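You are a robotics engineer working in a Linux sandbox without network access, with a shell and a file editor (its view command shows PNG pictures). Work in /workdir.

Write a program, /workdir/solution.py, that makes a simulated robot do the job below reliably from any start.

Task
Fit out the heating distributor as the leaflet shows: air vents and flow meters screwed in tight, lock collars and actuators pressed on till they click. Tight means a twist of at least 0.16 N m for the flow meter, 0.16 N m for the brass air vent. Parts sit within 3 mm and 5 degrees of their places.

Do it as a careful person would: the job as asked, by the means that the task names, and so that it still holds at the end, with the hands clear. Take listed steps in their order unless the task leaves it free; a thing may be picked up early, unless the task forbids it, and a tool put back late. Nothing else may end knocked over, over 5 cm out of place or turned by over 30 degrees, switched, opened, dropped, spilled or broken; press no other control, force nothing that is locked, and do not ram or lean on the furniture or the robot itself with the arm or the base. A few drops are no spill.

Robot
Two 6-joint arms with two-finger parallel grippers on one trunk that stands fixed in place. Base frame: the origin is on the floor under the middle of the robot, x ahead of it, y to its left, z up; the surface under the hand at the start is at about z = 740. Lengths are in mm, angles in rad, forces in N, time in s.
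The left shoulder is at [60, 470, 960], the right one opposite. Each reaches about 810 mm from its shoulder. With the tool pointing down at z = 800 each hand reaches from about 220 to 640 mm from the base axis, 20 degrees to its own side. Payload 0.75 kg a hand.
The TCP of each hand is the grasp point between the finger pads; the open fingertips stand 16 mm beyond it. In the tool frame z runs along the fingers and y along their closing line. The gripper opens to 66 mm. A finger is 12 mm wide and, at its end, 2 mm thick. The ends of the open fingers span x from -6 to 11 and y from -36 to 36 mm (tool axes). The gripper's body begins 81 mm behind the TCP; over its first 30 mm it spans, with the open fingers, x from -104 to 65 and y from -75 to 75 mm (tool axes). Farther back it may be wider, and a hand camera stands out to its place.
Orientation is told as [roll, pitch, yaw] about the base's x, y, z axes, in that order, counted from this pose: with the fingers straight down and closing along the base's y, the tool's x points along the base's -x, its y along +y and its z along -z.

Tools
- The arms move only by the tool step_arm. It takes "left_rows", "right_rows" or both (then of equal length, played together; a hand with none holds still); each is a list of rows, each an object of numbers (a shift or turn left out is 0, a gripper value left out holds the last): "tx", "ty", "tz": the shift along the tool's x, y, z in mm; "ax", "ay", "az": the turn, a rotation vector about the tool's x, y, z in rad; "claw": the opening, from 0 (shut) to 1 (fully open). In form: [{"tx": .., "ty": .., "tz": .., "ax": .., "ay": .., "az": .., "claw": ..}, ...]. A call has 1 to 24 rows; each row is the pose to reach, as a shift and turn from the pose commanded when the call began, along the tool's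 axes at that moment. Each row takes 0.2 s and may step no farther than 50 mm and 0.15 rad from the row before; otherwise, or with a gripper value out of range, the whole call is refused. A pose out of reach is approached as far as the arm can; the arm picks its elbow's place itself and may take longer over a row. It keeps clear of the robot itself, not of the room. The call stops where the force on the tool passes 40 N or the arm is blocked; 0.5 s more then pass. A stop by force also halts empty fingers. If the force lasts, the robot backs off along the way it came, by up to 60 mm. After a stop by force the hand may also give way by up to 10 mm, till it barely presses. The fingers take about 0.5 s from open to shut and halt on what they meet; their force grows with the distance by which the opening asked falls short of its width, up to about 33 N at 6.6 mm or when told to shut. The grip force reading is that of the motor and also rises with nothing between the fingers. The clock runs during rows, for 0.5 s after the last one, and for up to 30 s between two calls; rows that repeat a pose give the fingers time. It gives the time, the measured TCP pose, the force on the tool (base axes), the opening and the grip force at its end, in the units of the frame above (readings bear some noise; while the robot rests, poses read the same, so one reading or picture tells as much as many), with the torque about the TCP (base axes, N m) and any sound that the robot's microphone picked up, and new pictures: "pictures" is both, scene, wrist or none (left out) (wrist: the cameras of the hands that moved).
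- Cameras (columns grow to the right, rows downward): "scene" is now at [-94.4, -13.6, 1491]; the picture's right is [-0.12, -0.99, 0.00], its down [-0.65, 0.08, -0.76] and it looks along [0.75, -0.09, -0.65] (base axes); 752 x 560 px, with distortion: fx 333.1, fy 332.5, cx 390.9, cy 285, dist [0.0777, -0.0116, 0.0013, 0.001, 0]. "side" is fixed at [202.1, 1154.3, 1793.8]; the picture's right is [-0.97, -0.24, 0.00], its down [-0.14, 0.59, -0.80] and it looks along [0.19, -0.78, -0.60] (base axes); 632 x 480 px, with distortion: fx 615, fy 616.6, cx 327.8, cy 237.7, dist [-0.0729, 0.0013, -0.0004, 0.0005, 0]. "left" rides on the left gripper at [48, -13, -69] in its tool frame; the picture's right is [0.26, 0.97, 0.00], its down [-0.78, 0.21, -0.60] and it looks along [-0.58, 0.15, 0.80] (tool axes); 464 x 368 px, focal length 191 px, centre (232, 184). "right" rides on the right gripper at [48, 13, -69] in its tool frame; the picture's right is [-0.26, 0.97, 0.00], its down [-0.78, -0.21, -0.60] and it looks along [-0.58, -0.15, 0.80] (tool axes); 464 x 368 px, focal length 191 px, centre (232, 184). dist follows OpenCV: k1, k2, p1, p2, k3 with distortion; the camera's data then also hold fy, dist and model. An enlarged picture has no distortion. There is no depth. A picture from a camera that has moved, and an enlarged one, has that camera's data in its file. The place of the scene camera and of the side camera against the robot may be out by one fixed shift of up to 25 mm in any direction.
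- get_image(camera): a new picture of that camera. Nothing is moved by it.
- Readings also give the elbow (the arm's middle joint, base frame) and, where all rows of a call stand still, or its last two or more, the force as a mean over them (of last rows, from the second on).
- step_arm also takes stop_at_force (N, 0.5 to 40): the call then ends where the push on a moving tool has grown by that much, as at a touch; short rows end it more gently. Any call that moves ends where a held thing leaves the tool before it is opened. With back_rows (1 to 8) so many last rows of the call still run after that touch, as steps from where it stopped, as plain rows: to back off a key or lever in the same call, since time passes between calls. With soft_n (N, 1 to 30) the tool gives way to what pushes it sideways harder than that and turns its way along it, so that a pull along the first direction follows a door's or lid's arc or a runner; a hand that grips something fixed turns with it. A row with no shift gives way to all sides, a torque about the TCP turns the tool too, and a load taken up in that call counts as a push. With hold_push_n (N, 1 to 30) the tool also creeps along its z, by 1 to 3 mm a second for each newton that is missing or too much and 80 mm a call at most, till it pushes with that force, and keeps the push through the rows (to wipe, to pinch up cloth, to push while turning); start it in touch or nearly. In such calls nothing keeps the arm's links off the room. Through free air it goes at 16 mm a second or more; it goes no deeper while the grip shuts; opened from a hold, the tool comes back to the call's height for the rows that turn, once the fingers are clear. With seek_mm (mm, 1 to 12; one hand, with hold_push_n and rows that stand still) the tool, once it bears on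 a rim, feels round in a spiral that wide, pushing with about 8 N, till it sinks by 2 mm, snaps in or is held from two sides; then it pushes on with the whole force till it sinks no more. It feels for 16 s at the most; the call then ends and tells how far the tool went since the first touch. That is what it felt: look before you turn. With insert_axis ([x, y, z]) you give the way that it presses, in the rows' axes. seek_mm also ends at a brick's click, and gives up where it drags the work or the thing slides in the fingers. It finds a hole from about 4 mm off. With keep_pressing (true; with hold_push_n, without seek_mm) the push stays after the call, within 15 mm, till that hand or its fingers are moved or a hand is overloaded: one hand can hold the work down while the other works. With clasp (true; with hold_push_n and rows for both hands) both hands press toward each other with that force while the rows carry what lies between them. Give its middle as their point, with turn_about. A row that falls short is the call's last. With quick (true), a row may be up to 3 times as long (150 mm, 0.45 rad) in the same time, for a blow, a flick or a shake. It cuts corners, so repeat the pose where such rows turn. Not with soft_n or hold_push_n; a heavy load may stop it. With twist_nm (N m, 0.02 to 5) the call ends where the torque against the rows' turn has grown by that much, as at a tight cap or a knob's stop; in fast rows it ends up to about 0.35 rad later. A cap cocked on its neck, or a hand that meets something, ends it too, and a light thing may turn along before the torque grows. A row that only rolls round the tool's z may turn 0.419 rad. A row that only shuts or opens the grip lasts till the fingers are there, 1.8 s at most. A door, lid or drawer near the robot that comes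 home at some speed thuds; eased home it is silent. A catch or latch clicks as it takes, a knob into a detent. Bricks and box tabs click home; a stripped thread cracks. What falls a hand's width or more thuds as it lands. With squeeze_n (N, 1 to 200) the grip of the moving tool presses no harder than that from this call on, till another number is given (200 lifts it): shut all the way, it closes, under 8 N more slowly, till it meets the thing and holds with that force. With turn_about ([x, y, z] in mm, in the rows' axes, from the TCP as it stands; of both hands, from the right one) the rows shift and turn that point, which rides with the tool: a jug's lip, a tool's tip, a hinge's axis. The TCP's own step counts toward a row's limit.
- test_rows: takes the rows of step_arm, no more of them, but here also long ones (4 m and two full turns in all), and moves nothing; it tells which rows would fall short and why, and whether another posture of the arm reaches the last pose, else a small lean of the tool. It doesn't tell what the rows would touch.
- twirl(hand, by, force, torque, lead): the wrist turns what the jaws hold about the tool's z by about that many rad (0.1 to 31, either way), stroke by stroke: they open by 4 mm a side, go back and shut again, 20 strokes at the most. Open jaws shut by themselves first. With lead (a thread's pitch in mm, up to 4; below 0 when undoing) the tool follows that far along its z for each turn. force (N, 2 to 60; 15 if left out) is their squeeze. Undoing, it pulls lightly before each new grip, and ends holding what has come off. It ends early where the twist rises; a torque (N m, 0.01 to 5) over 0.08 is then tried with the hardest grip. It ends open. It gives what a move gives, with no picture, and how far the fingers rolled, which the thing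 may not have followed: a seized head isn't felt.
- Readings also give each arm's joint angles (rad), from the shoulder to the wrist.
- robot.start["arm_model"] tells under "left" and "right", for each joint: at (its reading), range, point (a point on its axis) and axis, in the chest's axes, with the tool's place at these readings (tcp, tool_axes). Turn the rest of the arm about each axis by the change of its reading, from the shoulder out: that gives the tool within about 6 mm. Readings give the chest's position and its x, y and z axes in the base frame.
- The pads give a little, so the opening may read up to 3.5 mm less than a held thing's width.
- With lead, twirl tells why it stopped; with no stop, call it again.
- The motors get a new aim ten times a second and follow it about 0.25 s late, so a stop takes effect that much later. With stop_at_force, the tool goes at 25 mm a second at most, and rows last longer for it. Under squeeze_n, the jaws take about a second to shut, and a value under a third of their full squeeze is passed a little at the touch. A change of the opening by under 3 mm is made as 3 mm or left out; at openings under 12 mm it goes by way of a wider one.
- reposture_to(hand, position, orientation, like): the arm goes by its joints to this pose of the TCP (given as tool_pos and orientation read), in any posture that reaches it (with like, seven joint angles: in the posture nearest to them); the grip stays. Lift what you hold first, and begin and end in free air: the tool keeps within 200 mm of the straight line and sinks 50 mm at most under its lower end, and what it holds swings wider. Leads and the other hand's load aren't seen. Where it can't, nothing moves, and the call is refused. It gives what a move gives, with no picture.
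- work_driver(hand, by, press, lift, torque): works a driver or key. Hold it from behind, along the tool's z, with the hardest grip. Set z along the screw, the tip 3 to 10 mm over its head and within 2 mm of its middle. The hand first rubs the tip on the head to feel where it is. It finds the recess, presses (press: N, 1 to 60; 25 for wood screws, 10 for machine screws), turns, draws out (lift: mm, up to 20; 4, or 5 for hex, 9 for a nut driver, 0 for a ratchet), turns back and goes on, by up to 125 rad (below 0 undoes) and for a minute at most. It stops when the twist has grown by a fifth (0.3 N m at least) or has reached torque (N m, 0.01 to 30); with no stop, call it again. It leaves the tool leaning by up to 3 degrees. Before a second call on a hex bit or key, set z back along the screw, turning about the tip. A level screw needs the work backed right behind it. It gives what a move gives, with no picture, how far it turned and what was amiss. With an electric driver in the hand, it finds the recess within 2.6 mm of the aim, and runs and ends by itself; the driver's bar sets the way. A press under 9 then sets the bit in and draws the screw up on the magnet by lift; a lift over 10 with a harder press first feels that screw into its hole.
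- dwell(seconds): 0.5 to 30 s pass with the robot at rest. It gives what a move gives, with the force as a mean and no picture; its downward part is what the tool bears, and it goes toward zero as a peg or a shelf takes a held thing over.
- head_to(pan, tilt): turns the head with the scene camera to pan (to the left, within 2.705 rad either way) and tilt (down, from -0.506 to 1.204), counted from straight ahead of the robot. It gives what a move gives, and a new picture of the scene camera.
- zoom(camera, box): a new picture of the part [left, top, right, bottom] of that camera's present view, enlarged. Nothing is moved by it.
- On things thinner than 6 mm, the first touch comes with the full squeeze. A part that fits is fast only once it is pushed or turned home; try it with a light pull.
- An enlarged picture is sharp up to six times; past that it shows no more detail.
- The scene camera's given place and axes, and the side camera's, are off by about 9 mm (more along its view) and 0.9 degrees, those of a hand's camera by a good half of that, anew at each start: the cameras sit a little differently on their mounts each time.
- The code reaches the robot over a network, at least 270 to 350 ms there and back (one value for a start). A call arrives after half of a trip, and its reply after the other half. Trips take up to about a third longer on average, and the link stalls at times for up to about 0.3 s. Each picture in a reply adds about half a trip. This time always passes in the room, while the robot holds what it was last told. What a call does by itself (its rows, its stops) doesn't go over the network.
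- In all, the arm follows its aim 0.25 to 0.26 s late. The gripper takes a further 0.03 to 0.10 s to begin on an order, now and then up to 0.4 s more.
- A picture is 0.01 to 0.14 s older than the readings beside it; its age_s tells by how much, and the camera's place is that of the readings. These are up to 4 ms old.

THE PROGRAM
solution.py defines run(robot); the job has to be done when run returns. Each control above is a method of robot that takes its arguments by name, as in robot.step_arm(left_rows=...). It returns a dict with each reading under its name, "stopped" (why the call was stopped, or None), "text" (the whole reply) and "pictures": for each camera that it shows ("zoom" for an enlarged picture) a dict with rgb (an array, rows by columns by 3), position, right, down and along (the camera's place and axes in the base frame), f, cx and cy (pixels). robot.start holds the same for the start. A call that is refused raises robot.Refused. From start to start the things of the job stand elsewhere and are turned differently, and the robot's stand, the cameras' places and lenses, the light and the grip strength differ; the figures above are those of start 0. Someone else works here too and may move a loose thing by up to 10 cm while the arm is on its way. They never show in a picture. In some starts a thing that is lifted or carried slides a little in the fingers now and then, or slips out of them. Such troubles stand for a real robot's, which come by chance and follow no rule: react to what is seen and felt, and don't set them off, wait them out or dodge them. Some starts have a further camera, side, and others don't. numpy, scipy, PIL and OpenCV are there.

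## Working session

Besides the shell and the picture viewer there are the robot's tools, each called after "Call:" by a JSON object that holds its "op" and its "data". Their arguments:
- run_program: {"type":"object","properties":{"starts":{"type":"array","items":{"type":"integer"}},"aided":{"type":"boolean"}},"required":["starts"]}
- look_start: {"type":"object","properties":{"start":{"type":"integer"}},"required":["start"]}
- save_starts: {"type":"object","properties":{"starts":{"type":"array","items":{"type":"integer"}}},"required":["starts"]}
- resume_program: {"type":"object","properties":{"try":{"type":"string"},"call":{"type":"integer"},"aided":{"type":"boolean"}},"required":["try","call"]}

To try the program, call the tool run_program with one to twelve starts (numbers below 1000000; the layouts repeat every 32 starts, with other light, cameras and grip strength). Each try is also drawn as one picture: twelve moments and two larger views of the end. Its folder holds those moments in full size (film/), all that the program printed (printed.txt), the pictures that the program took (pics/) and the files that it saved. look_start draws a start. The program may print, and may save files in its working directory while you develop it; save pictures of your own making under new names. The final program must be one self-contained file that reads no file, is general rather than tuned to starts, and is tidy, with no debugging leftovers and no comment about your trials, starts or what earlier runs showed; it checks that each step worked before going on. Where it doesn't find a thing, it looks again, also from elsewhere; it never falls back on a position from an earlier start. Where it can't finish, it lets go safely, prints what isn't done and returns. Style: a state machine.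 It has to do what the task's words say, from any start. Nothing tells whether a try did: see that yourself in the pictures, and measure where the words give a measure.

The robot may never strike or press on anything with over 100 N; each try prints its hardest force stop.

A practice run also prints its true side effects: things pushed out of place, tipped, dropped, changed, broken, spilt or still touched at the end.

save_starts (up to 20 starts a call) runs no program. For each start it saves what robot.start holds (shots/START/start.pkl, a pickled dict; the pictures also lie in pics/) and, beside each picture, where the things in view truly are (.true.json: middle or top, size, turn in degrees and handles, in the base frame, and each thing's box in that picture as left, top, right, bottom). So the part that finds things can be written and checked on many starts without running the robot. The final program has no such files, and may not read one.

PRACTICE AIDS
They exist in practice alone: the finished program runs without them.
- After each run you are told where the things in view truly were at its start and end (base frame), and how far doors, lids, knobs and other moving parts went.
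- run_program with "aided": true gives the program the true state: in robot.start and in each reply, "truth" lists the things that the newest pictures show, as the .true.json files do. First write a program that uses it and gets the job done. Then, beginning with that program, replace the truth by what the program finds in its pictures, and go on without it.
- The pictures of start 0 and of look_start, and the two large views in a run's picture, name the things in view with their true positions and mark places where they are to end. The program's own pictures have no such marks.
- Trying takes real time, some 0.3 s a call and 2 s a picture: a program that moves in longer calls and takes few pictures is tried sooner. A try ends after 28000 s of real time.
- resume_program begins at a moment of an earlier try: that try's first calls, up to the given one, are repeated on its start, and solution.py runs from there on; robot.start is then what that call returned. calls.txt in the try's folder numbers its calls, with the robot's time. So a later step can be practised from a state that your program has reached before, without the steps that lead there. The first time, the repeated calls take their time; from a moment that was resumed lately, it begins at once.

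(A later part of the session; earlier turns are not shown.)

```bash
cd /workdir/dev; cat p7_arm.py
```

```text
# ---------------------------------------------------------------------------
# An arm: where its hand truly is, and moves that allow for its friction
# ---------------------------------------------------------------------------

OPEN = 66.0
TOUCH = 11.0            # N upward on the tool: more than the joints' friction shows
WRIST_FRICTION = 0.12   # N m that a free turn about the upright shows
SLACK = np.array([0.0017, 0.021, 0.0055, 0.003, 0.003, 0.004])   # half the dead band of each joint
PLAY = np.array([0.0008, 0.004, 0.002, 0.002, 0.002, 0.002])     # less than this is not worth turning a joint back for
SAG = np.array([0, 0.009, 0, 0, 0, 0])                           # of the joints, once a stop has reset the command
STIFFNESS = np.array([900, 200, 900, 110, 110, 110]) * 1000.0    # N mm / rad
ROW_KEYS = ("tx", "ty", "tz", "ax", "ay", "az")


class Arm:
    """A Kalman filter keeps the arm's errors: a nudge of its shoulder, its joints' offsets, a nudge of its camera."""

    def __init__(self, robot, hand):
        self.robot, self.hand = robot, hand
        self.read(robot.dwell(seconds=0.5))
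        self.view = self.picture()
        self.nominal_mount = inv(self.reading) @ self.view.given
        self.errors = np.zeros(18)
        self.doubt = np.diag(np.r_[18, 18, 3, 0.005, 0.005, 0.02, 0.015, 0.015, 0.015, 0.05, 0.05, 0.03,
                                   4, 4, 6, 0.007, 0.007, 0.007] ** 2)
        self.seen_at, self.command = self.joints, self.reading
        self.sag, self.way = np.zeros(6), np.zeros(6)
        self.held, self.hold = None, None   # the part in the fingers, and the tool's pose in that part's frame
        self.opening = OPEN                 # as last commanded
        self.clicks, self.pops = 0, []      # how often a part was heard to click on; where the tool was when one came off
        self.failures = []                  # the tool's poses at which steps have gone wrong

    def read(self, reply):
        axes = Rotation.from_euler("xyz", reply[f"{self.hand}_orientation"]).as_matrix() @ DOWN
        self.reading = frame(reply[f"{self.hand}_tool_pos"], axes)
        self.joints = inverse(self.hand, self.reading)
        self.width = reply[f"{self.hand}_grip_width"]
        self.push, self.twist = reply[f"{self.hand}_ft_force"][2], reply[f"{self.hand}_torque"][2]
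        return reply

    # --- where things are ---

    def tool(self, joints=None, errors=None):
        """Where the tool truly is at these joint readings."""
        joints, errors = self.joints if joints is None else joints, self.errors if errors is None else errors
        return nudge(np.eye(4), errors[:6], SHOULDER[self.hand]) @ forward(self.hand, joints + errors[6:12])[0]

    def mount(self, errors=None):
        return nudge(self.nominal_mount, (self.errors if errors is None else errors)[12:])

    def camera(self, errors=None):
        return self.tool(errors=errors) @ self.mount(errors)

    def joints_for(self, pose):
        """The joint readings at which the tool truly has this pose, or comes nearest to it."""
        joints = inverse(self.hand, inv(nudge(np.eye(4), self.errors[:6], SHOULDER[self.hand])) @ pose, 0.22)
        return np.clip(joints - self.errors[6:12], *JOINT_LIMITS)

    def part_pose(self):
        return self.tool() @ inv(self.hold)

    def balls(self, joints, opening, laden=False):
        """Centres and radii of balls that fill out the arm, for each of many joint readings."""
        finger = FINGER_SKIN + SIDEWAYS * opening / 2
        points = np.r_[finger, finger * (1, -1, 1), PALM_SKIN, CAMERA_SKIN * (1, -SIDE[self.hand], 1)]
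        if laden and self.held:
            points = np.r_[points, apply(inv(self.hold), self.held.kind.skin)]
        base = nudge(np.eye(4), self.errors[:6], SHOULDER[self.hand])
        tool, hinges, _ = forward(self.hand, joints + self.errors[6:12])
        chain = hinges[0], hinges[2], hinges[4], tool[:, :3, 3] - 125 * tool[:, :3, 2]
        links = np.concatenate([np.linspace(a, b, count, axis=1) for a, b, count in zip(chain, chain[1:], (16, 16, 5))], 1)
        return (apply(base, np.concatenate([apply(tool, points), links], 1)),
                np.r_[np.zeros(len(points)), np.full(links.shape[1], LINK_RADIUS)])

    # --- seeing ---

    def picture(self):
        return Picture(self.robot.get_image(camera=self.hand)["pictures"][self.hand])

    def close_up(self, point, half_width):
        return enlarged(self.robot, self.hand, self.view, apply(inv(self.camera()), point), half_width)

    def fingers(self):
        """The fingers as a body in the camera's frame."""
        return finger_solids(self.width), inv(self.mount())

    def in_the_way(self):
        """The fingers and what they hold, as bodies in the camera's frame."""
        return [self.fingers()] + ([(self.held.solids, inv(self.hold @ self.mount()))] if self.held else [])

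    def learn(self, picture, solids, predict, centre, others, least):
        """Fits a model whose pose in the camera's frame is predict(errors), and updates the errors by it."""
        def linearised(errors):
            pose = predict(errors)

            def miss(other):
                return np.r_[apply(other, centre) - apply(pose, centre), gap(pose, other)[3:]]

            return pose, miss, np.array([miss(predict(errors + step)) * 1e4 for step in np.eye(18) * 1e-4]).T

        self.doubt[6:12, 6:12] += np.eye(6) * 0.002 ** 2 * min(1.0, norm(self.joints - self.seen_at))
        self.seen_at = self.joints
        floor = spread_of(0.3, 0.1)
        pose, _, slope = linearised(self.errors)
        prior = slope @ self.doubt @ slope.T + floor
        pivot = apply(pose, centre)
        if np.sqrt(np.trace(prior[:3, :3])) > 3:
            found = search([picture], solids, pose, pivot, 1.5 * prior, others, tries=3000)
        else:
            found = fit([picture], solids, pose, pivot, 9 * prior, others)
        if found.score < least or found.count < 40:
            return False
        noise, errors = floor + np.linalg.inv(found.information + 0.01 * np.linalg.inv(prior)), self.errors
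        for _ in range(3):
            _, miss, slope = linearised(errors)
            gain = self.doubt @ slope.T @ np.linalg.inv(slope @ self.doubt @ slope.T + noise)
            errors = self.errors + gain @ (miss(found.pose) + slope @ (errors - self.errors))
        self.errors, self.doubt = errors, self.doubt - gain @ slope @ self.doubt
        return True

    def take_bearings(self, world, picture=None):
        """Corrects the arm's errors by a look at the distributor and at its own fingers."""
        picture, to_distributor = picture or self.picture(), inv(world.distributor)
        fitted = [seat.part for seat in world.seats if seat.done]
        solids = DISTRIBUTOR + [solid.moved(to_distributor @ part.pose) for part in fitted for solid in part.solids]
        others = [(part.solids, inv(self.camera()) @ part.pose) for part in world.loose + world.mounted() if part not in fitted]
        seen = self.learn(picture, solids, lambda errors: inv(self.camera(errors)) @ world.distributor, UP * 60,
                          self.in_the_way() + others, 0.2)
        if not self.held:
            self.learn(picture, self.fingers()[0], lambda errors: inv(self.mount(errors)), np.zeros(3), [], 0.4)
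        return seen

    def find(self, world, part, shift, picture=None, if_hidden=None):
        """The pose at which this hand's camera sees a part, the same way round and within about `shift` of its known one, or None."""
        picture, camera = picture or self.picture(), self.camera()
        pose = inv(camera) @ part.pose
        others = self.in_the_way() + world.bodies(camera, [other for other in world.loose + world.mounted() if other is not part])
        prior = spread_of(shift, 0.3 if part.upright else 3, camera[:3, :3].T)
        found = search([picture], part.solids, pose, apply(pose, UP * part.kind.grip), prior, others, tries=600)
        if found.score < 0.23 or found.count < 16:
            return if_hidden if len(Edges(picture, part.solids, pose, others).points) < 25 else None
        upended = found.pose @ frame(UP * part.kind.height, about(SIDEWAYS, np.pi))
        rival = fit([picture], part.solids, upended, upended[:3, 3], spread_of(1.5, 1), others, reach=4)
        return None if part in world.loose and rival.score > 1.2 * found.score else camera @ found.pose

    def find_anyhow(self, world, kind, spot):
        """A part that is not accounted for near a spot, standing or fallen: a wide look, then a close one at the best find."""
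        finds = []
        for radius, least in ((90, 0.16), (16, 0.27)):
            picture = self.close_up(spot, radius + 50)
            picture.hide(self.in_the_way())
            score, part = spot_anyhow(picture, self.camera(), world, kind, spot, radius, finds)
            if score < least or world.doubts(part) > 2:
                return None
            finds, spot = [part], part.middle
        return part

    def grips(self, kind):
        return abs(self.width + 1.5 - kind.width) < 4

    def check_hold(self, world):
        """Looks how the part sits in the fingers, between which it may have slid and turned."""
        kind, mount = self.held.kind, inv(self.mount())
        if not self.grips(kind):
            raise Setback(f"the {kind.name} is not between the fingers")
        picture = self.close_up(apply(self.part_pose(), UP * kind.height * 0.4), 25 + 0.6 * kind.height)
        others, best = [self.fingers()] + world.bodies(self.camera()), None
        for shift, slide, turn in ((1.5, 0, 1), (4, 0, 5), (7, 6, 15), (4, 20, 8)):
            pose = mount @ inv(self.hold) @ frame(-UP * slide)
            prior = spread_of((shift, 0.5, shift), (0.6, turn, 0.6), mount[:3, :3])
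            prior[:3, :3] += np.outer(pose[:3, 2], pose[:3, 2]) * (0.4 * slide) ** 2
            found = search([picture], self.held.solids, pose, apply(mount, TIP), prior, others, int(400 * shift), 2)
            best = found if best is None or found.score > 1.15 * best.score else best
            if turn > 1 and best.score > 0.3:
                break
        if best.score < 0.2:
            raise Setback(f"the {kind.name} is not to be made out between the fingers")
        self.hold = inv(best.pose) @ mount

    # --- moving ---

    def send(self, aims, opening=None, **options):
        """Commands these poses as they are, with rows in between where a step is too long. Tells why it stopped."""
        poses = [self.command]
        for goal in aims:
            origin, step = poses[-1], gap(poses[-1], goal)
            count = int(max(norm(step[:3]) / 48, norm(step[3:]) / 0.145)) + 1
            poses += [nudge(origin, step * (k + 1) / count) for k in range(count)]
        for first in range(1, len(poses), 24):
            steps = [inv(self.command) @ pose for pose in poses[first:first + 24]]
            rows = [dict(zip(ROW_KEYS, np.r_[step[:3, 3], rotvec(step[:3, :3])].tolist())) for step in steps]
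            if opening is not None:
                rows[0]["claw"], self.opening = min(1.0, opening / OPEN), opening
            reply = self.read(self.robot.step_arm(**{f"{self.hand}_rows": rows}, **options))
            self.clicks += any(word in str(reply.get("heard")) for word in ("snap", "click"))
            self.pops += [self.tool()[:3, 3]] * ("pop" in str(reply.get("heard")))
            self.command = poses[first:first + 24][-1]
            if reply["stopped"] or "out of reach" in reply["text"]:
                self.command, self.sag = self.reading, SAG.copy()
                return reply["stopped"] or "a pose is out of reach"
        return None

    def follow(self, path, opening=None, **options):
        """Goes through a list of joint readings, leading each joint by its dead band. Tells why it stopped."""
        aims, reached = [], self.joints
        for goal in path:
            self.way = np.where(abs(goal - reached) > PLAY, np.sign(goal - reached), self.way)
            reached = np.where(np.sign(goal - reached) == self.way, goal, reached)
            aims.append(forward(self.hand, np.clip(reached - self.sag + self.way * SLACK, *JOINT_LIMITS))[0])
        return self.send(aims, opening, **options)

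    def bear(self, path, force=0.0, opening=None):
        """Follows a path along which the hand may touch something, pushing down with about this force."""
        stopped = self.follow(path + self.yielding(force), opening)
        if stopped:
            raise Setback(f"the {self.hand} arm was stopped: {stopped}")

    def go(self, path, opening=None):
        """Follows a path through free air; the lag at its end shows how much the arm sags."""
        self.bear(path, opening=opening)
        if self.push < TOUCH:
            sag = self.joints - inverse(self.hand, self.command) + self.way * SLACK
            self.sag += (sag - self.sag) * (0.7, 0.9, 0.7, 0.7, 0.7, 0.7)
        elif self.tool()[2, 3] > self.tool(path[-1])[2, 3] + 6:
            self.relax()
            raise Setback(f"the {self.hand} hand has met something")

    def relax(self, opening=None):
        """Stops pushing, and stays where it is."""
        self.way = np.zeros(6)
        self.bear(np.array([self.joints] * 2), opening=opening)

    def yielding(self, force):
        """By how much the joints have to be led for the fingertips to push down with this force."""
        return jacobian(self.hand, self.joints)[2] * -force / STIFFNESS

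    def line(self, origin, goal, stride=25.0):
        """The joint readings along a straight line of the tool."""
        step = gap(origin, goal)
        count = int(max(norm(step[:3]) / stride, norm(step[3:]) / 0.12)) + 1
        return self.joints_for(np.array([nudge(origin, step * (k + 1) / count) for k in range(count)]))

    def slide(self, goal, stride=25.0):
        self.go(self.line(self.tool(), goal, stride))

    def settle(self, goal):
        """Goes to a pose, and again while it misses it by more than the joints' friction explains."""
        for _ in range(3):
            self.slide(goal)
            miss = gap(self.tool(), goal)
            if norm(miss[:2]) < 2 and abs(miss[2]) < 4:
                return

    def circle(self, pose, radius, force):
        """Goes round a pose and back to it while pushing down, so that a part finds its middle."""
        angles = np.linspace(0, 3 * np.pi, 19)
        self.bear(self.joints_for(frame(about(UP, angles) @ (radius, 0, 0) * np.sin(angles / 3)[:, None] ** 0.25) @ pose), force)

    def rise(self, height, stride=25.0):
        goal = raised(self.tool(), height)
        for _ in range(3):
            self.slide(goal, stride)
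            if self.tool()[2, 3] > goal[2, 3] - 6:
                return

    def claw(self, opening):
        self.send([self.command] * 2, opening)

    def route(self, goal, height):
        """Straight up to a height, across by a line in the joints, and straight down to the goal."""
        origin = self.tool()
        start, end = (raised(pose, max(0, height - pose[2, 3])) for pose in (origin, goal))
        up, across = self.line(origin, start, 30), self.joints_for(end)
        count = int(abs((across - up[-1]) * (3, 3, 2, 1, 1, 1)).max() / 0.14) + 1
        return up, np.linspace(up[-1], across, count + 1)[1:], self.line(end, goal, 30)

    def travel(self, world, goal, opening=None):
        """Goes to a pose by the lowest way that keeps well clear of everything, and sets the fingers there."""
        obstacles = world.obstacles()
        ends = obstacles.clearance(*self.balls(np.array([self.joints, self.joints_for(goal)]), self.width, laden=True), 28).min()
        options = []
        for height in np.arange(min(self.tool()[2, 3], goal[2, 3]), 1200, 25):
            up, across, down = self.route(goal, height)
            crossing, climbing = (obstacles.clearance(*self.balls(path, self.width, laden=True), 28).min()
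                                  for path in (np.r_[up[-1:], across], np.r_[up, down]))
            options.append((crossing + 5 * min(0, climbing - min(ends, 8)), np.r_[up, up[-1:], across, across[[-1, -1]], down]))
            if options[-1][0] > 27:
                break
        room, path = max(options, key=lambda option: option[0])
        if room < -10:
            raise Setback(f"the {self.hand} arm has no clear way")
        self.go(path)
        self.go(self.line(self.tool(), goal), opening)

    def resting_pose(self):
        return frame((300, SIDE[self.hand] * 560, 1070), aim(0, 0))

    def wake(self):
        """Goes up and aside, out of the scene camera's view, and sets the commanded pose to a known one."""
        goal = self.resting_pose()
        self.go(np.concatenate(self.route(goal, 1100)), OPEN)
        orientation = Rotation.from_matrix(goal[:3, :3] @ DOWN).as_euler("xyz")
        self.read(self.robot.reposture_to(hand=self.hand, position=goal[:3, 3].tolist(), orientation=orientation.tolist()))
        self.command, self.sag = goal, np.zeros(6)

    def park(self, world):
        if norm(gap(self.tool(), self.resting_pose())[:3]) > 60:
            self.travel(world, self.resting_pose())
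```

```bash
cd /workdir/dev; cat h4.py; python3 h4.py | tail -150
```

```text
import sys,glob,re,pickle
import numpy as np
A=[];back=[]
for d in sorted(glob.glob('/workdir/runs/029_*')+glob.glob('/workdir/runs/030_*')):
    T=open(d+'/trace.txt').read().split('\n'); L=pickle.load(open(d+'/log.pkl','rb'))
    cur=None
    for l in T:
        if '] SCREW' in l: cur=[]
        elif cur is not None and 'stroke' in l: cur.append((int(l[1:l.index(']')]),float(re.search(r'Tz (\S+)',l)[1]),float(l.split()[2])))
        elif cur and '] SURVEY' in l:
            run=np.median([c[1] for c in cur[:-2]]); i=cur[-1][0]
            h='left' if 'left_rows' in L[i]['args'] else 'right'; p=np.array(L[i][h+'_tool_pos'])
            def yaw(k,step):
                while 0<=k<len(L):
                    c=[t for t in L[k].get('truth') or [] if ('vent' in t['name'] or 'meter' in t['name']) and np.hypot(*(np.array(t['centre'][:2])-site))<3]
                    if c: return c[0]['yaw']
                    k+=step
            c=[t for t in L[i]['truth'] if ('vent' in t['name'] or 'meter' in t['name']) and t['centre'][2]>840]
            t=min(c,key=lambda t:np.hypot(*(np.array(t['centre'][:2])-p[:2]))); site=np.array(t['centre'][:2])
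            w=lambda a:(a+180)%360-180
            y=[yaw(k[0],1) for k in cur[-3:]]+[yaw(len(L)-1,-1)]
            A.append((cur[-1][1]-run,cur[-2][1]-run,w(y[2]-y[1]),w(y[3]-y[2]),d[-12:],t['name'][-5:])); cur=None
a=np.array([x[:4] for x in A]); print(len(A))
for k,n in enumerate(('last twist over running','2nd last','turn in last stroke','turn afterwards')): print(n,np.percentile(a[:,k],[0,5,50,95,100]).round(2))
for x in A:
    if abs(x[3])>3 or min(x[:2])<0.2: print([round(v,2) if isinstance(v,float) else v for v in map(lambda v: float(v) if not isinstance(v,str) else v,x)])
120
last twist over running [0.16 0.21 0.37 0.52 0.57]
2nd last [0.16 0.18 0.36 0.5  0.58]
turn in last stroke [-17.   -12.05   0.     0.     0.  ]
turn afterwards [0. 0. 0. 1. 1.]
[0.39, 0.18, -16.0, 0.0, '/029_start37', 'meter']
[0.16, 0.33, 0.0, 0.0, '/029_start39', 'meter']
[0.17, 0.25, -6.0, 0.0, '/029_start41', 'meter']
[0.28, 0.16, -12.0, 0.0, '030_start162', 'meter']
[0.26, 0.19, -11.0, 0.0, '030_start171', 'meter']
[0.31, 0.17, -13.0, 0.0, '030_start194', 'meter']
[0.2, 0.28, 0.0, 0.0, '030_start194', 'meter']
[0.43, 0.16, -17.0, 0.0, '/030_start72', 'meter']
[0.3, 0.17, 0.0, 0.0, '/030_start73', ' vent']
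[0.2, 0.18, -16.0, 0.0, '/030_start73', 'meter']
[0.22, 0.18, 0.0, 0.0, '/030_start79', 'meter']
```

```bash
cd /workdir/dev; cat p0_base.py p1_solid.py p2_vision.py p3_kin.py
```

```text
import copy
import itertools
from dataclasses import dataclass, field, replace
from enum import Enum, auto

import cv2
import numpy as np
from scipy.ndimage import maximum_filter, minimum_filter1d
from scipy.spatial import ConvexHull
from scipy.spatial.transform import Rotation

# ---------------------------------------------------------------------------
# Poses: 4 x 4 matrices, or arrays of them; mm and rad
# ---------------------------------------------------------------------------

SIDEWAYS, UP = np.eye(3)[1:]


def norm(vectors):
    return np.linalg.norm(vectors, axis=-1)


def unit(vectors):
    return vectors / np.maximum(norm(vectors), 1e-9)[..., None]


def rot(vectors):
    vectors = np.array(vectors, float)
    return Rotation.from_rotvec(vectors.reshape(-1, 3)).as_matrix().reshape(*vectors.shape, 3)


def about(axis, angles):
    return rot(np.multiply.outer(angles, axis))


def rotvec(matrix):
    return Rotation.from_matrix(matrix).as_rotvec()


def frame(position=(0, 0, 0), axes=np.eye(3)):
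    pose = np.zeros(np.broadcast_shapes(np.shape(position)[:-1], axes.shape[:-2]) + (4, 4))
    pose[..., :3, :3], pose[..., :3, 3], pose[..., 3, 3] = axes, position, 1
    return pose


def inv(pose):
    return frame(-pose[:3, :3].T @ pose[:3, 3], pose[:3, :3].T)


def apply(pose, points):
    """Points carried by a pose; a list of points gives one list for each of many poses."""
    shift = pose[..., :3, 3] if pose.ndim == 2 else pose[..., None, :3, 3]
    return np.asarray(points, float) @ np.swapaxes(pose[..., :3, :3], -1, -2) + shift


def nudge(pose, step, pivot=None):
    """The pose shifted by step[:3] and turned by step[3:] about the pivot (its origin by default)."""
    pivot = pose[:3, 3] if pivot is None else pivot
    turn = rot(step[3:])
    return frame(pivot + step[:3] + turn @ (pose[:3, 3] - pivot), turn @ pose[:3, :3])


def gap(pose, goal):
    """The step that nudges pose onto goal."""
    return np.r_[goal[:3, 3] - pose[:3, 3], rotvec(goal[:3, :3] @ pose[:3, :3].T)]


def raised(pose, height):
    return frame(UP * height) @ pose


def bearing(vectors):
    return np.arctan2(vectors[..., 1], vectors[..., 0])


# ---------------------------------------------------------------------------
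# Solids: every thing is modelled as a list of convex pieces
# ---------------------------------------------------------------------------

# How a material looks: darkness, yellowness, redness.
LOOKS = {
    "unknown": (0, 0.05, 0), "steel": (0, 0, 0), "white": (-0.1, 0, 0), "glass": (0, 0.05, 0.05),
    "brass": (0, 0.65, 0.15), "wood": (0, 0.45, 0.25), "red": (0.2, 0.55, 1.1), "blue": (0.1, -0.8, -0.35),
    "grey": (0.7, 0, 0), "black": (1.0, 0, 0), "hole": (1.2, 0.4, 0.15), "dark red": (1.0, 0.55, 1.1),
}


class Solid:
    """The convex hull of some points. Its edges count with `weight` in a fit (0: it only hides things).

    `seams` are the heights of level edges that do not show.
    """

    def __init__(self, points, material, weight=1.0, seams=()):
        hull = ConvexHull(points)
        self.points = hull.points[hull.vertices]
        self.look, self.weight = np.array(LOOKS[material], float), weight
        self.planes = np.unique(hull.equations.round(6), axis=0)
        self.centre = (self.points.min(0) + self.points.max(0)) / 2
        self.radius = norm(self.points - self.centre).max()
        face, corner = np.nonzero(hull.neighbors > np.arange(len(hull.neighbors))[:, None])
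        normals = hull.equations[np.c_[face, hull.neighbors[face, corner]], :3]
        ends = hull.points[hull.simplices[face[:, None], (corner[:, None] + [1, 2]) % 3]]
        bend = (normals[:, 0] * normals[:, 1]).sum(1)
        real = (bend < 0.9999) & ~(np.isin(ends[:, 0, 2], seams) & (ends[:, 0, 2] == ends[:, 1, 2]))
        self.ends, self.normals, self.sharp = ends[real], normals[real], bend[real] < 0.85

    def moved(self, pose):
        other, normals = copy.copy(self), self.planes[:, :3] @ pose[:3, :3].T
        other.points, other.centre, other.ends = (apply(pose, points) for points in (self.points, self.centre, self.ends))
        other.planes, other.normals = np.c_[normals, self.planes[:, 3] - normals @ pose[:3, 3]], self.normals @ pose[:3, :3].T
        return other

    def entry(self, eye, rays):
        """How far each unit ray from the eye runs before it enters the solid (inf where it misses)."""
        distance = np.full(len(rays), np.inf)
        offset = self.centre - eye
        near = np.flatnonzero(offset @ offset - (rays @ offset) ** 2 < self.radius ** 2)
        slope = rays[near] @ self.planes[:, :3].T
        cross = -(self.planes[:, :3] @ eye + self.planes[:, 3]) / np.where(slope == 0, 1e-12, slope)
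        enter = np.where(slope < 0, cross, -np.inf).max(1)
        leave = np.where(slope >= 0, cross, np.inf).min(1)
        distance[near] = np.where((enter < leave) & (enter > 0), enter, np.inf)
        return distance

    def outline(self, eye):
        """The edges that can show from the eye: the contour and the sharp creases."""
        facing = (self.normals * (eye - self.ends[:, :1])).sum(2) > 0
        return self.ends[(facing[:, 0] != facing[:, 1]) | (self.sharp & facing.any(1))]


def turned(profile, at=(0, 0, 0), sides=36, phase=0.0):
    """The points of a body of revolution about z; the profile is a list of (radius, height)."""
    angles = phase + np.arange(sides) * 2 * np.pi / sides
    return np.array([(r * np.cos(a), r * np.sin(a), h) for r, h in profile for a in angles]) + at


def rod(radius, low, high, at=(0, 0, 0), **options):
    return turned([(radius, low), (radius, high)], at, **options)


def box(xs, ys, zs):
    return np.array(list(itertools.product(xs, ys, zs)), float)


def along_y(points, x, z):
    """Lays points that were built along z down along y."""
    return points[:, [0, 2, 1]] + (x, 0, z)


def rounded(half_width, half_height, corner, low, high):
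    """A bar along z with rounded long edges."""
    angles = np.arange(7) * np.pi / 12
    return np.array([(sx * (half_width - corner + corner * np.cos(a)), sy * (half_height - corner + corner * np.sin(a)), h)
                     for sx in (-1, 1) for sy in (-1, 1) for a in angles for h in (low, high)])


def skin(corners, spacing):
    """Points spread over the edges and faces of a convex hull."""
    hull = ConvexHull(corners)
    shares = np.array([(a, b, 40 - a - b) for a in range(41) for b in range(41 - a)]) / 40
    shares = shares[np.argsort((shares > 0).sum(1), kind="stable")]
    points = np.einsum("sc,fcx->sfx", shares, hull.points[hull.simplices]).reshape(-1, 3)
    return points[np.unique((points / spacing).round(), axis=0, return_index=True)[1]]


# ---------------------------------------------------------------------------
# Vision: fitting the edges of a model to a picture
# ---------------------------------------------------------------------------

def sample(image, pixels):
    """The image's colours at pixel positions of any shape."""
    flat = pixels.reshape(-1, 2).astype(np.float32)
    padded = np.resize(flat, (len(flat) // 1000 + 1, 1000, 2))
    values = cv2.remap(image, padded, None, cv2.INTER_LINEAR, borderMode=cv2.BORDER_REPLICATE)
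    return values.reshape(-1, 3)[:len(flat)].reshape(*pixels.shape[:-1], 3)


def look_of(rgb):
    """Darkness, yellowness and redness, as in LOOKS."""
    red, green, blue = np.moveaxis(rgb, -1, 0)
    level = (red + green + blue) / 3 + 12
    return np.stack([-np.log(level / 160), ((red + green) / 2 - blue) / level, (red - green) / level], -1)


class Picture:
    """A picture without distortion, and the camera's pose as the robot gives it."""

    def __init__(self, data):
        self.focal = np.array([data["f"], data.get("fy", data["f"])], float)
        self.centre = np.array([data["cx"], data["cy"]], float) - 0.5
        rgb = np.asarray(data["rgb"])
        if data.get("dist") is not None:
            matrix = np.r_[np.c_[np.diag(self.focal), self.centre], [UP]]
            rgb = cv2.undistort(rgb, matrix, np.array(data["dist"], float))
        self.rgb = rgb.astype(np.float32)
        self.smooth = cv2.GaussianBlur(self.rgb, (0, 0), 0.7)
        self.size = np.array(rgb.shape[1::-1])
        axes = np.array([data["right"], data["down"], data["along"]], float).T
        self.given = frame(data["position"], Rotation.from_matrix(axes).as_matrix())
        self.blurred, self.hidden = {}, np.zeros(rgb.shape[:2], np.uint8)

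    def hide(self, bodies):
        """Leaves out of account what these bodies (solids, pose in the camera's frame) cover."""
        for solids, pose in bodies:
            for points in (apply(pose, solid.points) for solid in solids):
                if points[:, 2].min() > 5:
                    cv2.fillConvexPoly(self.hidden, cv2.convexHull(self.project(points).round().astype(np.int32)), 1)
        self.hidden = cv2.dilate(self.hidden, np.ones((5, 5), np.uint8))

    def heighten(self, power):
        """Brings out faint edges."""
        self.rgb = 160 * (self.rgb / np.maximum(np.median(self.rgb, axis=(0, 1)), 1)) ** power
        self.smooth, self.blurred = cv2.GaussianBlur(self.rgb, (0, 0), 0.7), {}

    def looks(self, pixels, blur):
        if blur not in self.blurred:
            self.blurred[blur] = cv2.GaussianBlur(look_of(self.rgb), (0, 0), blur)
        return sample(self.blurred[blur], pixels)

    def project(self, points):
        return points[..., :2] / np.maximum(points[..., 2:], 1.0) * self.focal + self.centre

    def rays(self, pixels):
        flat = (pixels - self.centre) / self.focal
        return unit(np.concatenate([flat, np.ones_like(flat[..., :1])], -1))

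    def shows(self, pixels, border=3):
        inside = np.clip(pixels, border, self.size - 1 - border)
        return (inside == pixels).all(-1) & (self.hidden[inside[..., 1].astype(int), inside[..., 0].astype(int)] == 0)


def enlarged(robot, camera, view, point, half_width):
    """A new, enlarged picture of the part of a camera's view that reaches so far (mm) round a point in its frame."""
    half = view.size * np.clip(half_width * view.focal[0] / point[2] / view.size[0], 1 / 12, 1 / 2)
    middle = np.clip(view.project(point), half, view.size - half)
    return Picture(robot.zoom(camera=camera, box=np.r_[middle - half, middle + half].tolist())["pictures"]["zoom"])


def cast(bodies, rays):
    """Distance to, and look of, what each ray meets first; bodies are (solids, pose in the camera's frame)."""
    distance, look = np.full(len(rays), np.inf), np.tile(LOOKS["unknown"], (len(rays), 1))
    for solids, pose in bodies:
        eye, local = inv(pose)[:3, 3], rays @ pose[:3, :3]
        for solid in solids:
            entry = solid.entry(eye, local)
            nearer = entry < distance
            distance[nearer], look[nearer] = entry[nearer], solid.look
    return distance, look


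class Edges:
    """Points on the visible edges of some solids, with the change of look expected across each."""

    def __init__(self, picture, solids, pose, others=(), spacing=5.0, whole=False):
        self.picture = picture
        eye = inv(pose)[:3, 3]
        outlines = [(solid.outline(eye), solid.weight) for solid in solids if solid.weight]
        ends = np.concatenate([outline for outline, _ in outlines])
        weight = np.concatenate([np.full(len(outline), w) for outline, w in outlines])
        seen = apply(pose, ends)
        length = np.minimum(norm(np.diff(picture.project(seen), axis=1))[:, 0], 1500) * (seen[..., 2].max(1) > 20)
        total = np.cumsum(length)
        marks = np.arange(spacing / 2, total[-1], spacing)
        edge = np.searchsorted(total, marks)
        span = ends[edge, 1] - ends[edge, 0]
        points = ends[edge, 1] - span * ((total[edge] - marks) / length[edge])[:, None]
        seen = apply(pose, points)
        keep = (whole | picture.shows(picture.project(seen))) & (seen[:, 2] > 20)
        self.points, self.tangents, self.weight = points[keep], unit(span[keep]), weight[edge][keep]
        pixels, normals, seen = self.place(pose)
        distance, look = cast([(solids, pose), *others], picture.rays(np.r_[pixels + 0.7 * normals, pixels - 0.7 * normals]))
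        distance, look = distance.reshape(2, -1), look.reshape(2, -1, 3)
        slack = 1.0 + 4.0 * norm(seen) / picture.focal[0]
        keep = (distance.min(0) > norm(seen) - 3 * slack) & (distance.max(0) > norm(seen) - slack)
        self.points, self.tangents, self.weight = self.points[keep], self.tangents[keep], self.weight[keep]
        change = (look[0] - look[1])[keep]
        self.plain = norm(change) < 0.25
        self.change = unit(change)
        self.weight = self.weight * np.where(self.plain, 0.5 * (look[0, keep, 0] < 0.5), 1.0)

    def place(self, pose):
        """Pixels, edge normals in the picture, and points in the camera's frame."""
        seen = apply(pose, self.points)
        pixels = self.picture.project(seen)
        along = unit(self.picture.project(seen + 0.05 * self.tangents @ pose[:3, :3].T) - pixels)
        return pixels, along[:, ::-1] * (-1, 1), seen

    def agreement(self, step):
        """From 0 to 1: how well a step in look (samples by anything by 3) is the expected one."""
        signed = (step * self.change[:, None]).sum(-1)
        return np.clip(np.where(self.plain[:, None], norm(step) * 2.5, signed * 3.0), 0, 1)

    def scores(self, points, normals, blur):
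        """The mean agreement for each of many placings (samples by placings by 3) of these edges."""
        pixels, across = self.picture.project(points), 1.2 * blur * normals
        step = self.picture.looks(pixels + across, blur) - self.picture.looks(pixels - across, blur)
        weight = self.weight * np.where(self.plain, 0.3, 1.0)
        return weight @ (self.agreement(step) * self.picture.shows(pixels, 0)) / max(weight.sum(), 1e-9)

    def probe(self, pose, reach):
        """Finds the picture's edges across each sample: their offsets (px) and how well each agrees."""
        self.pixels, self.normals, _ = self.place(pose)
        steps = np.arange(-reach - 2, reach + 2.1, 0.5)
        line = self.pixels[:, None] + steps[:, None] * self.normals[:, None]
        side = self.normals[:, None, ::-1] * (-1.5, 1.5)
        colours = sum(sample(self.picture.smooth, line + k * side) for k in (-1, 0, 1)) / 3
        slope = norm(colours[:, 2:] - colours[:, :-2])
        before, here, after = slope[:, 2:-4], slope[:, 3:-3], slope[:, 4:-2]
        peak = (here > before) & (here >= after) & (here > 3)
        self.offsets = steps[4:-4] + peak * 0.25 * (after - before) / np.maximum(2 * here - before - after, 1e-6)
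        looks = look_of(colours)
        sharpness = here / (here + 0.25 * slope.max(1, keepdims=True) + 3)
        self.quality = peak * sharpness * self.agreement(looks[:, 8:] - looks[:, :-8])

    def residuals(self, pose, spread):
        """For each sample: the offset to its likeliest edge (px), and how much that edge is believed."""
        moved = ((self.picture.project(apply(pose, self.points)) - self.pixels) * self.normals).sum(1)
        offsets = self.offsets - moved[:, None]
        belief = self.quality * np.exp(-0.5 * (offsets / spread) ** 2)
        best = np.arange(len(belief)), belief.argmax(1)
        return offsets[best], belief[best]

    def jacobian(self, pose, pivot):
        """The samples' motion across their edges (px) for a nudge of the pose about the pivot."""
        seen = apply(pose, self.points)
        pull = self.normals * self.picture.focal / seen[:, 2:]
        pull = np.c_[pull, -(pull * seen[:, :2]).sum(1) / seen[:, 2]]
        return np.c_[pull, np.cross(seen - pivot, pull)]


@dataclass
class Fit:
    pose: np.ndarray          # of the model, in the camera's frame
    score: float              # share of the model's edges that the pictures bear out
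    count: int                # edge samples in view
    information: np.ndarray   # what the pictures tell about a nudge about the pivot


def fit(pictures, solids, pose, pivot, prior, others=(), reach=8.0, start=None):
    """Fits a model to pictures taken from one place.

    The pose, and the pivot about which the covariance `prior` of its nudge holds, are in the camera's frame.
    `reach` is how far (px of the first picture) its edges may lie from where the start puts them.
    """
    stiffness = np.linalg.inv(prior)
    held, current = apply(inv(pose), pivot), pose if start is None else start
    for spreads in (np.geomspace(reach / 2, 1.5, 7), np.geomspace(2.0, 1.0, 4), (1.0, 0.8, 0.8)):
        views = [Edges(picture, solids, current, others) for picture in pictures]
        views = [view for view in views if len(view.points) > 5]
        if not views:
            return Fit(pose, 0.0, 0, np.zeros((6, 6)))
        zooms = [np.sqrt(view.picture.focal[0] / pictures[0].focal[0]) for view in views]
        for view, zoom in zip(views, zooms):
            view.probe(current, np.ceil(2 * spreads[0] * zoom) + 1)
        for spread in spreads:
            centre = apply(current, held)
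            information, pull, support = np.zeros((6, 6)), np.zeros(6), 0.0
            for view, zoom in zip(views, zooms):
                offset, belief = view.residuals(current, spread * zoom)
                rows = view.jacobian(current, centre)
                weighted = rows.T * (view.weight * belief / (spread * zoom) ** 2)
                information, pull = information + weighted @ rows, pull + weighted @ offset
                support += view.weight @ belief
            drift = np.r_[centre - pivot, gap(pose, current)[3:]]
            current = nudge(current, np.linalg.solve(information + stiffness, pull - stiffness @ drift), centre)
    return Fit(current, support / sum(view.weight.sum() for view in views),
               sum(len(view.points) for view in views), information)


def search(pictures, solids, pose, pivot, prior, others=(), tries=1500, keep=4):
    """Like fit, for a pose that may be far off: tries many nudges drawn from the prior first."""
    edges = Edges(pictures[0], solids, pose, others)
    edges = Edges(pictures[0], solids, pose, others, spacing=max(3.0, len(edges.points) / 50))
    if len(edges.points) < 10:
        return Fit(pose, 0.0, 0, np.zeros((6, 6)))
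    random = np.random.default_rng(0)
    _, normals, seen = edges.place(pose)
    root, stiffness = np.linalg.cholesky(prior), np.linalg.inv(prior)
    steps = np.zeros((1, 6))
    for scale, blur in ((1.2, 4.0), (0.4, 3.0), (0.15, 2.0)):
        steps = np.r_[steps, np.resize(steps, (tries, 6)) + scale * random.normal(size=(tries, 6)) @ root.T]
        points = np.einsum("kij,nj->nki", Rotation.from_rotvec(steps[:, 3:]).as_matrix(), seen - pivot)
        points += pivot + steps[:, :3]
        merit = edges.scores(points, normals[:, None], blur) - 0.002 * ((steps @ stiffness) * steps).sum(1)
        order = np.argsort(-merit)[:300]
        pixels, chosen = pictures[0].project(points[:, order]), []
        for k in range(len(order)):
            if len(chosen) < 20 and all(norm(pixels[:, k] - pixels[:, j]).mean() > 1.5 * blur for j in chosen):
                chosen.append(k)
        steps = steps[order[chosen]]
    starts = [pose] + [nudge(pose, step, pivot) for step in steps[:keep]]
    fits = [fit(pictures, solids, pose, pivot, prior, others, start=start) for start in starts]
    return max(fits, key=lambda found: found.score * min(1.0, found.count / max(f.count for f in fits) + 0.2))


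def has_colour(picture, solids, pose, others):
    """Whether the picture has about the colour of a model where that would show."""
    corners = picture.project(apply(pose, np.concatenate([solid.points for solid in solids])))
    pixels = np.stack(np.meshgrid(*np.linspace(corners.min(0), corners.max(0), 24).T), -1).reshape(-1, 2)
    distance, look = cast([(solids, pose)], picture.rays(pixels))
    shown = picture.shows(pixels) & (distance < cast(others, picture.rays(pixels))[0])
    if not shown.any():
        return False
    expected, seen = look[shown, 1:].mean(0), picture.looks(pixels[shown], 2.0)[:, 1:].mean(0)
    return norm(seen - expected) < 0.21 + 0.3 * norm(expected)


def scan(picture, solids, poses, blur):
    """How well the picture bears out each of many poses (in the camera's frame) in which a model looks alike."""
    middle = poses[norm(poses[:, :3, 3] - poses[:, :3, 3].mean(0)).argmin()]
    edges = Edges(picture, solids, middle, spacing=3 * blur, whole=True)
    scores = []
    for some in np.array_split(poses, len(poses) // 3000 + 1):
        points = apply(some, edges.points).swapaxes(0, 1)
        ahead = apply(some, edges.points + 0.05 * edges.tangents).swapaxes(0, 1)
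        along = unit(picture.project(ahead) - picture.project(points))
        scores.append(edges.scores(points, along[..., ::-1] * (-1, 1), blur))
    return np.concatenate(scores)


def spread_of(shift, turn, axes=np.eye(3)):
    """A covariance of nudges from deviations along (mm) and about (degrees) the given axes."""
    both = np.kron(np.eye(2), axes)
    return both @ np.diag(np.r_[np.ones(3) * shift, np.radians(np.ones(3) * turn)] ** 2) @ both.T


# ---------------------------------------------------------------------------
# The arms' kinematics
# ---------------------------------------------------------------------------

SIDE = {"left": 1, "right": -1}
SHOULDER = {hand: np.array([60.0, 470.0 * side, 960.0]) for hand, side in SIDE.items()}
UPPER_ARM, FOREARM, TOOL_LENGTH = 305.85, 300.0, 199.7
JOINT_LIMITS = np.array([(-3.0, -3.1, 0.21, -3.0, -1.8, -3.0), (3.0, -0.17, 2.8, 3.0, 2.17, 3.0)])
DOWN = np.diag([-1.0, 1.0, -1.0])


def aim(heading, tilt):
    """Tool axes with the fingers leaning `tilt` from straight down toward `heading`, closing level."""
    return about(UP, heading) @ about(-SIDEWAYS, tilt) @ DOWN


def forward(hand, joints):
    """The tool's pose, and a point on and the direction of each joint's axis.

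    The joints are: turn of the base, dip of the upper arm, bend of the elbow, forearm roll, wrist bend, tool roll.
    """
    pose, points, axes = frame(SHOULDER[hand]), [], []
    for k, (axis, link) in enumerate(zip((2, 1, 1, 0, 1, 0), (0, UPPER_ARM, FOREARM, 0, 0, TOOL_LENGTH))):
        points.append(pose[..., :3, 3])
        axes.append(pose[..., :3, axis])
        pose = pose @ frame(axes=about(np.eye(3)[axis], joints[..., k])) @ frame((link, 0, 0))
    return pose @ frame(axes=about(SIDEWAYS, np.pi / 2)), points, axes


def jacobian(hand, joints):
    """The tool's nudge for a unit turn of each joint, as columns."""
    pose, points, axes = forward(hand, joints)
    return np.c_[np.cross(axes, pose[:3, 3] - points), axes].T


def inverse(hand, pose, least_bend=0.0):
    """The joints (elbow up, wrist bent down) for a pose; the arm is stretched toward one out of reach."""
    wrist = pose[..., :3, 3] - TOOL_LENGTH * pose[..., :3, 2] - SHOULDER[hand]
    bend = np.arccos(np.clip((norm(wrist) ** 2 - UPPER_ARM ** 2 - FOREARM ** 2) / (2 * UPPER_ARM * FOREARM), -1, 1))
    bend = np.maximum(bend, least_bend)
    dip = (-np.arctan2(wrist[..., 2], norm(wrist[..., :2]))
           - np.arctan2(FOREARM * np.sin(bend), UPPER_ARM + FOREARM * np.cos(bend)))
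    rest = about(SIDEWAYS, -dip - bend) @ about(UP, -bearing(wrist)) @ pose[..., :3, :3] @ about(SIDEWAYS, -np.pi / 2)
    return np.stack([bearing(wrist), dip, bend, np.arctan2(rest[..., 1, 0], -rest[..., 2, 0]),
                     np.arccos(np.clip(rest[..., 0, 0], -1, 1)), np.arctan2(rest[..., 0, 1], rest[..., 0, 2])], -1)
```

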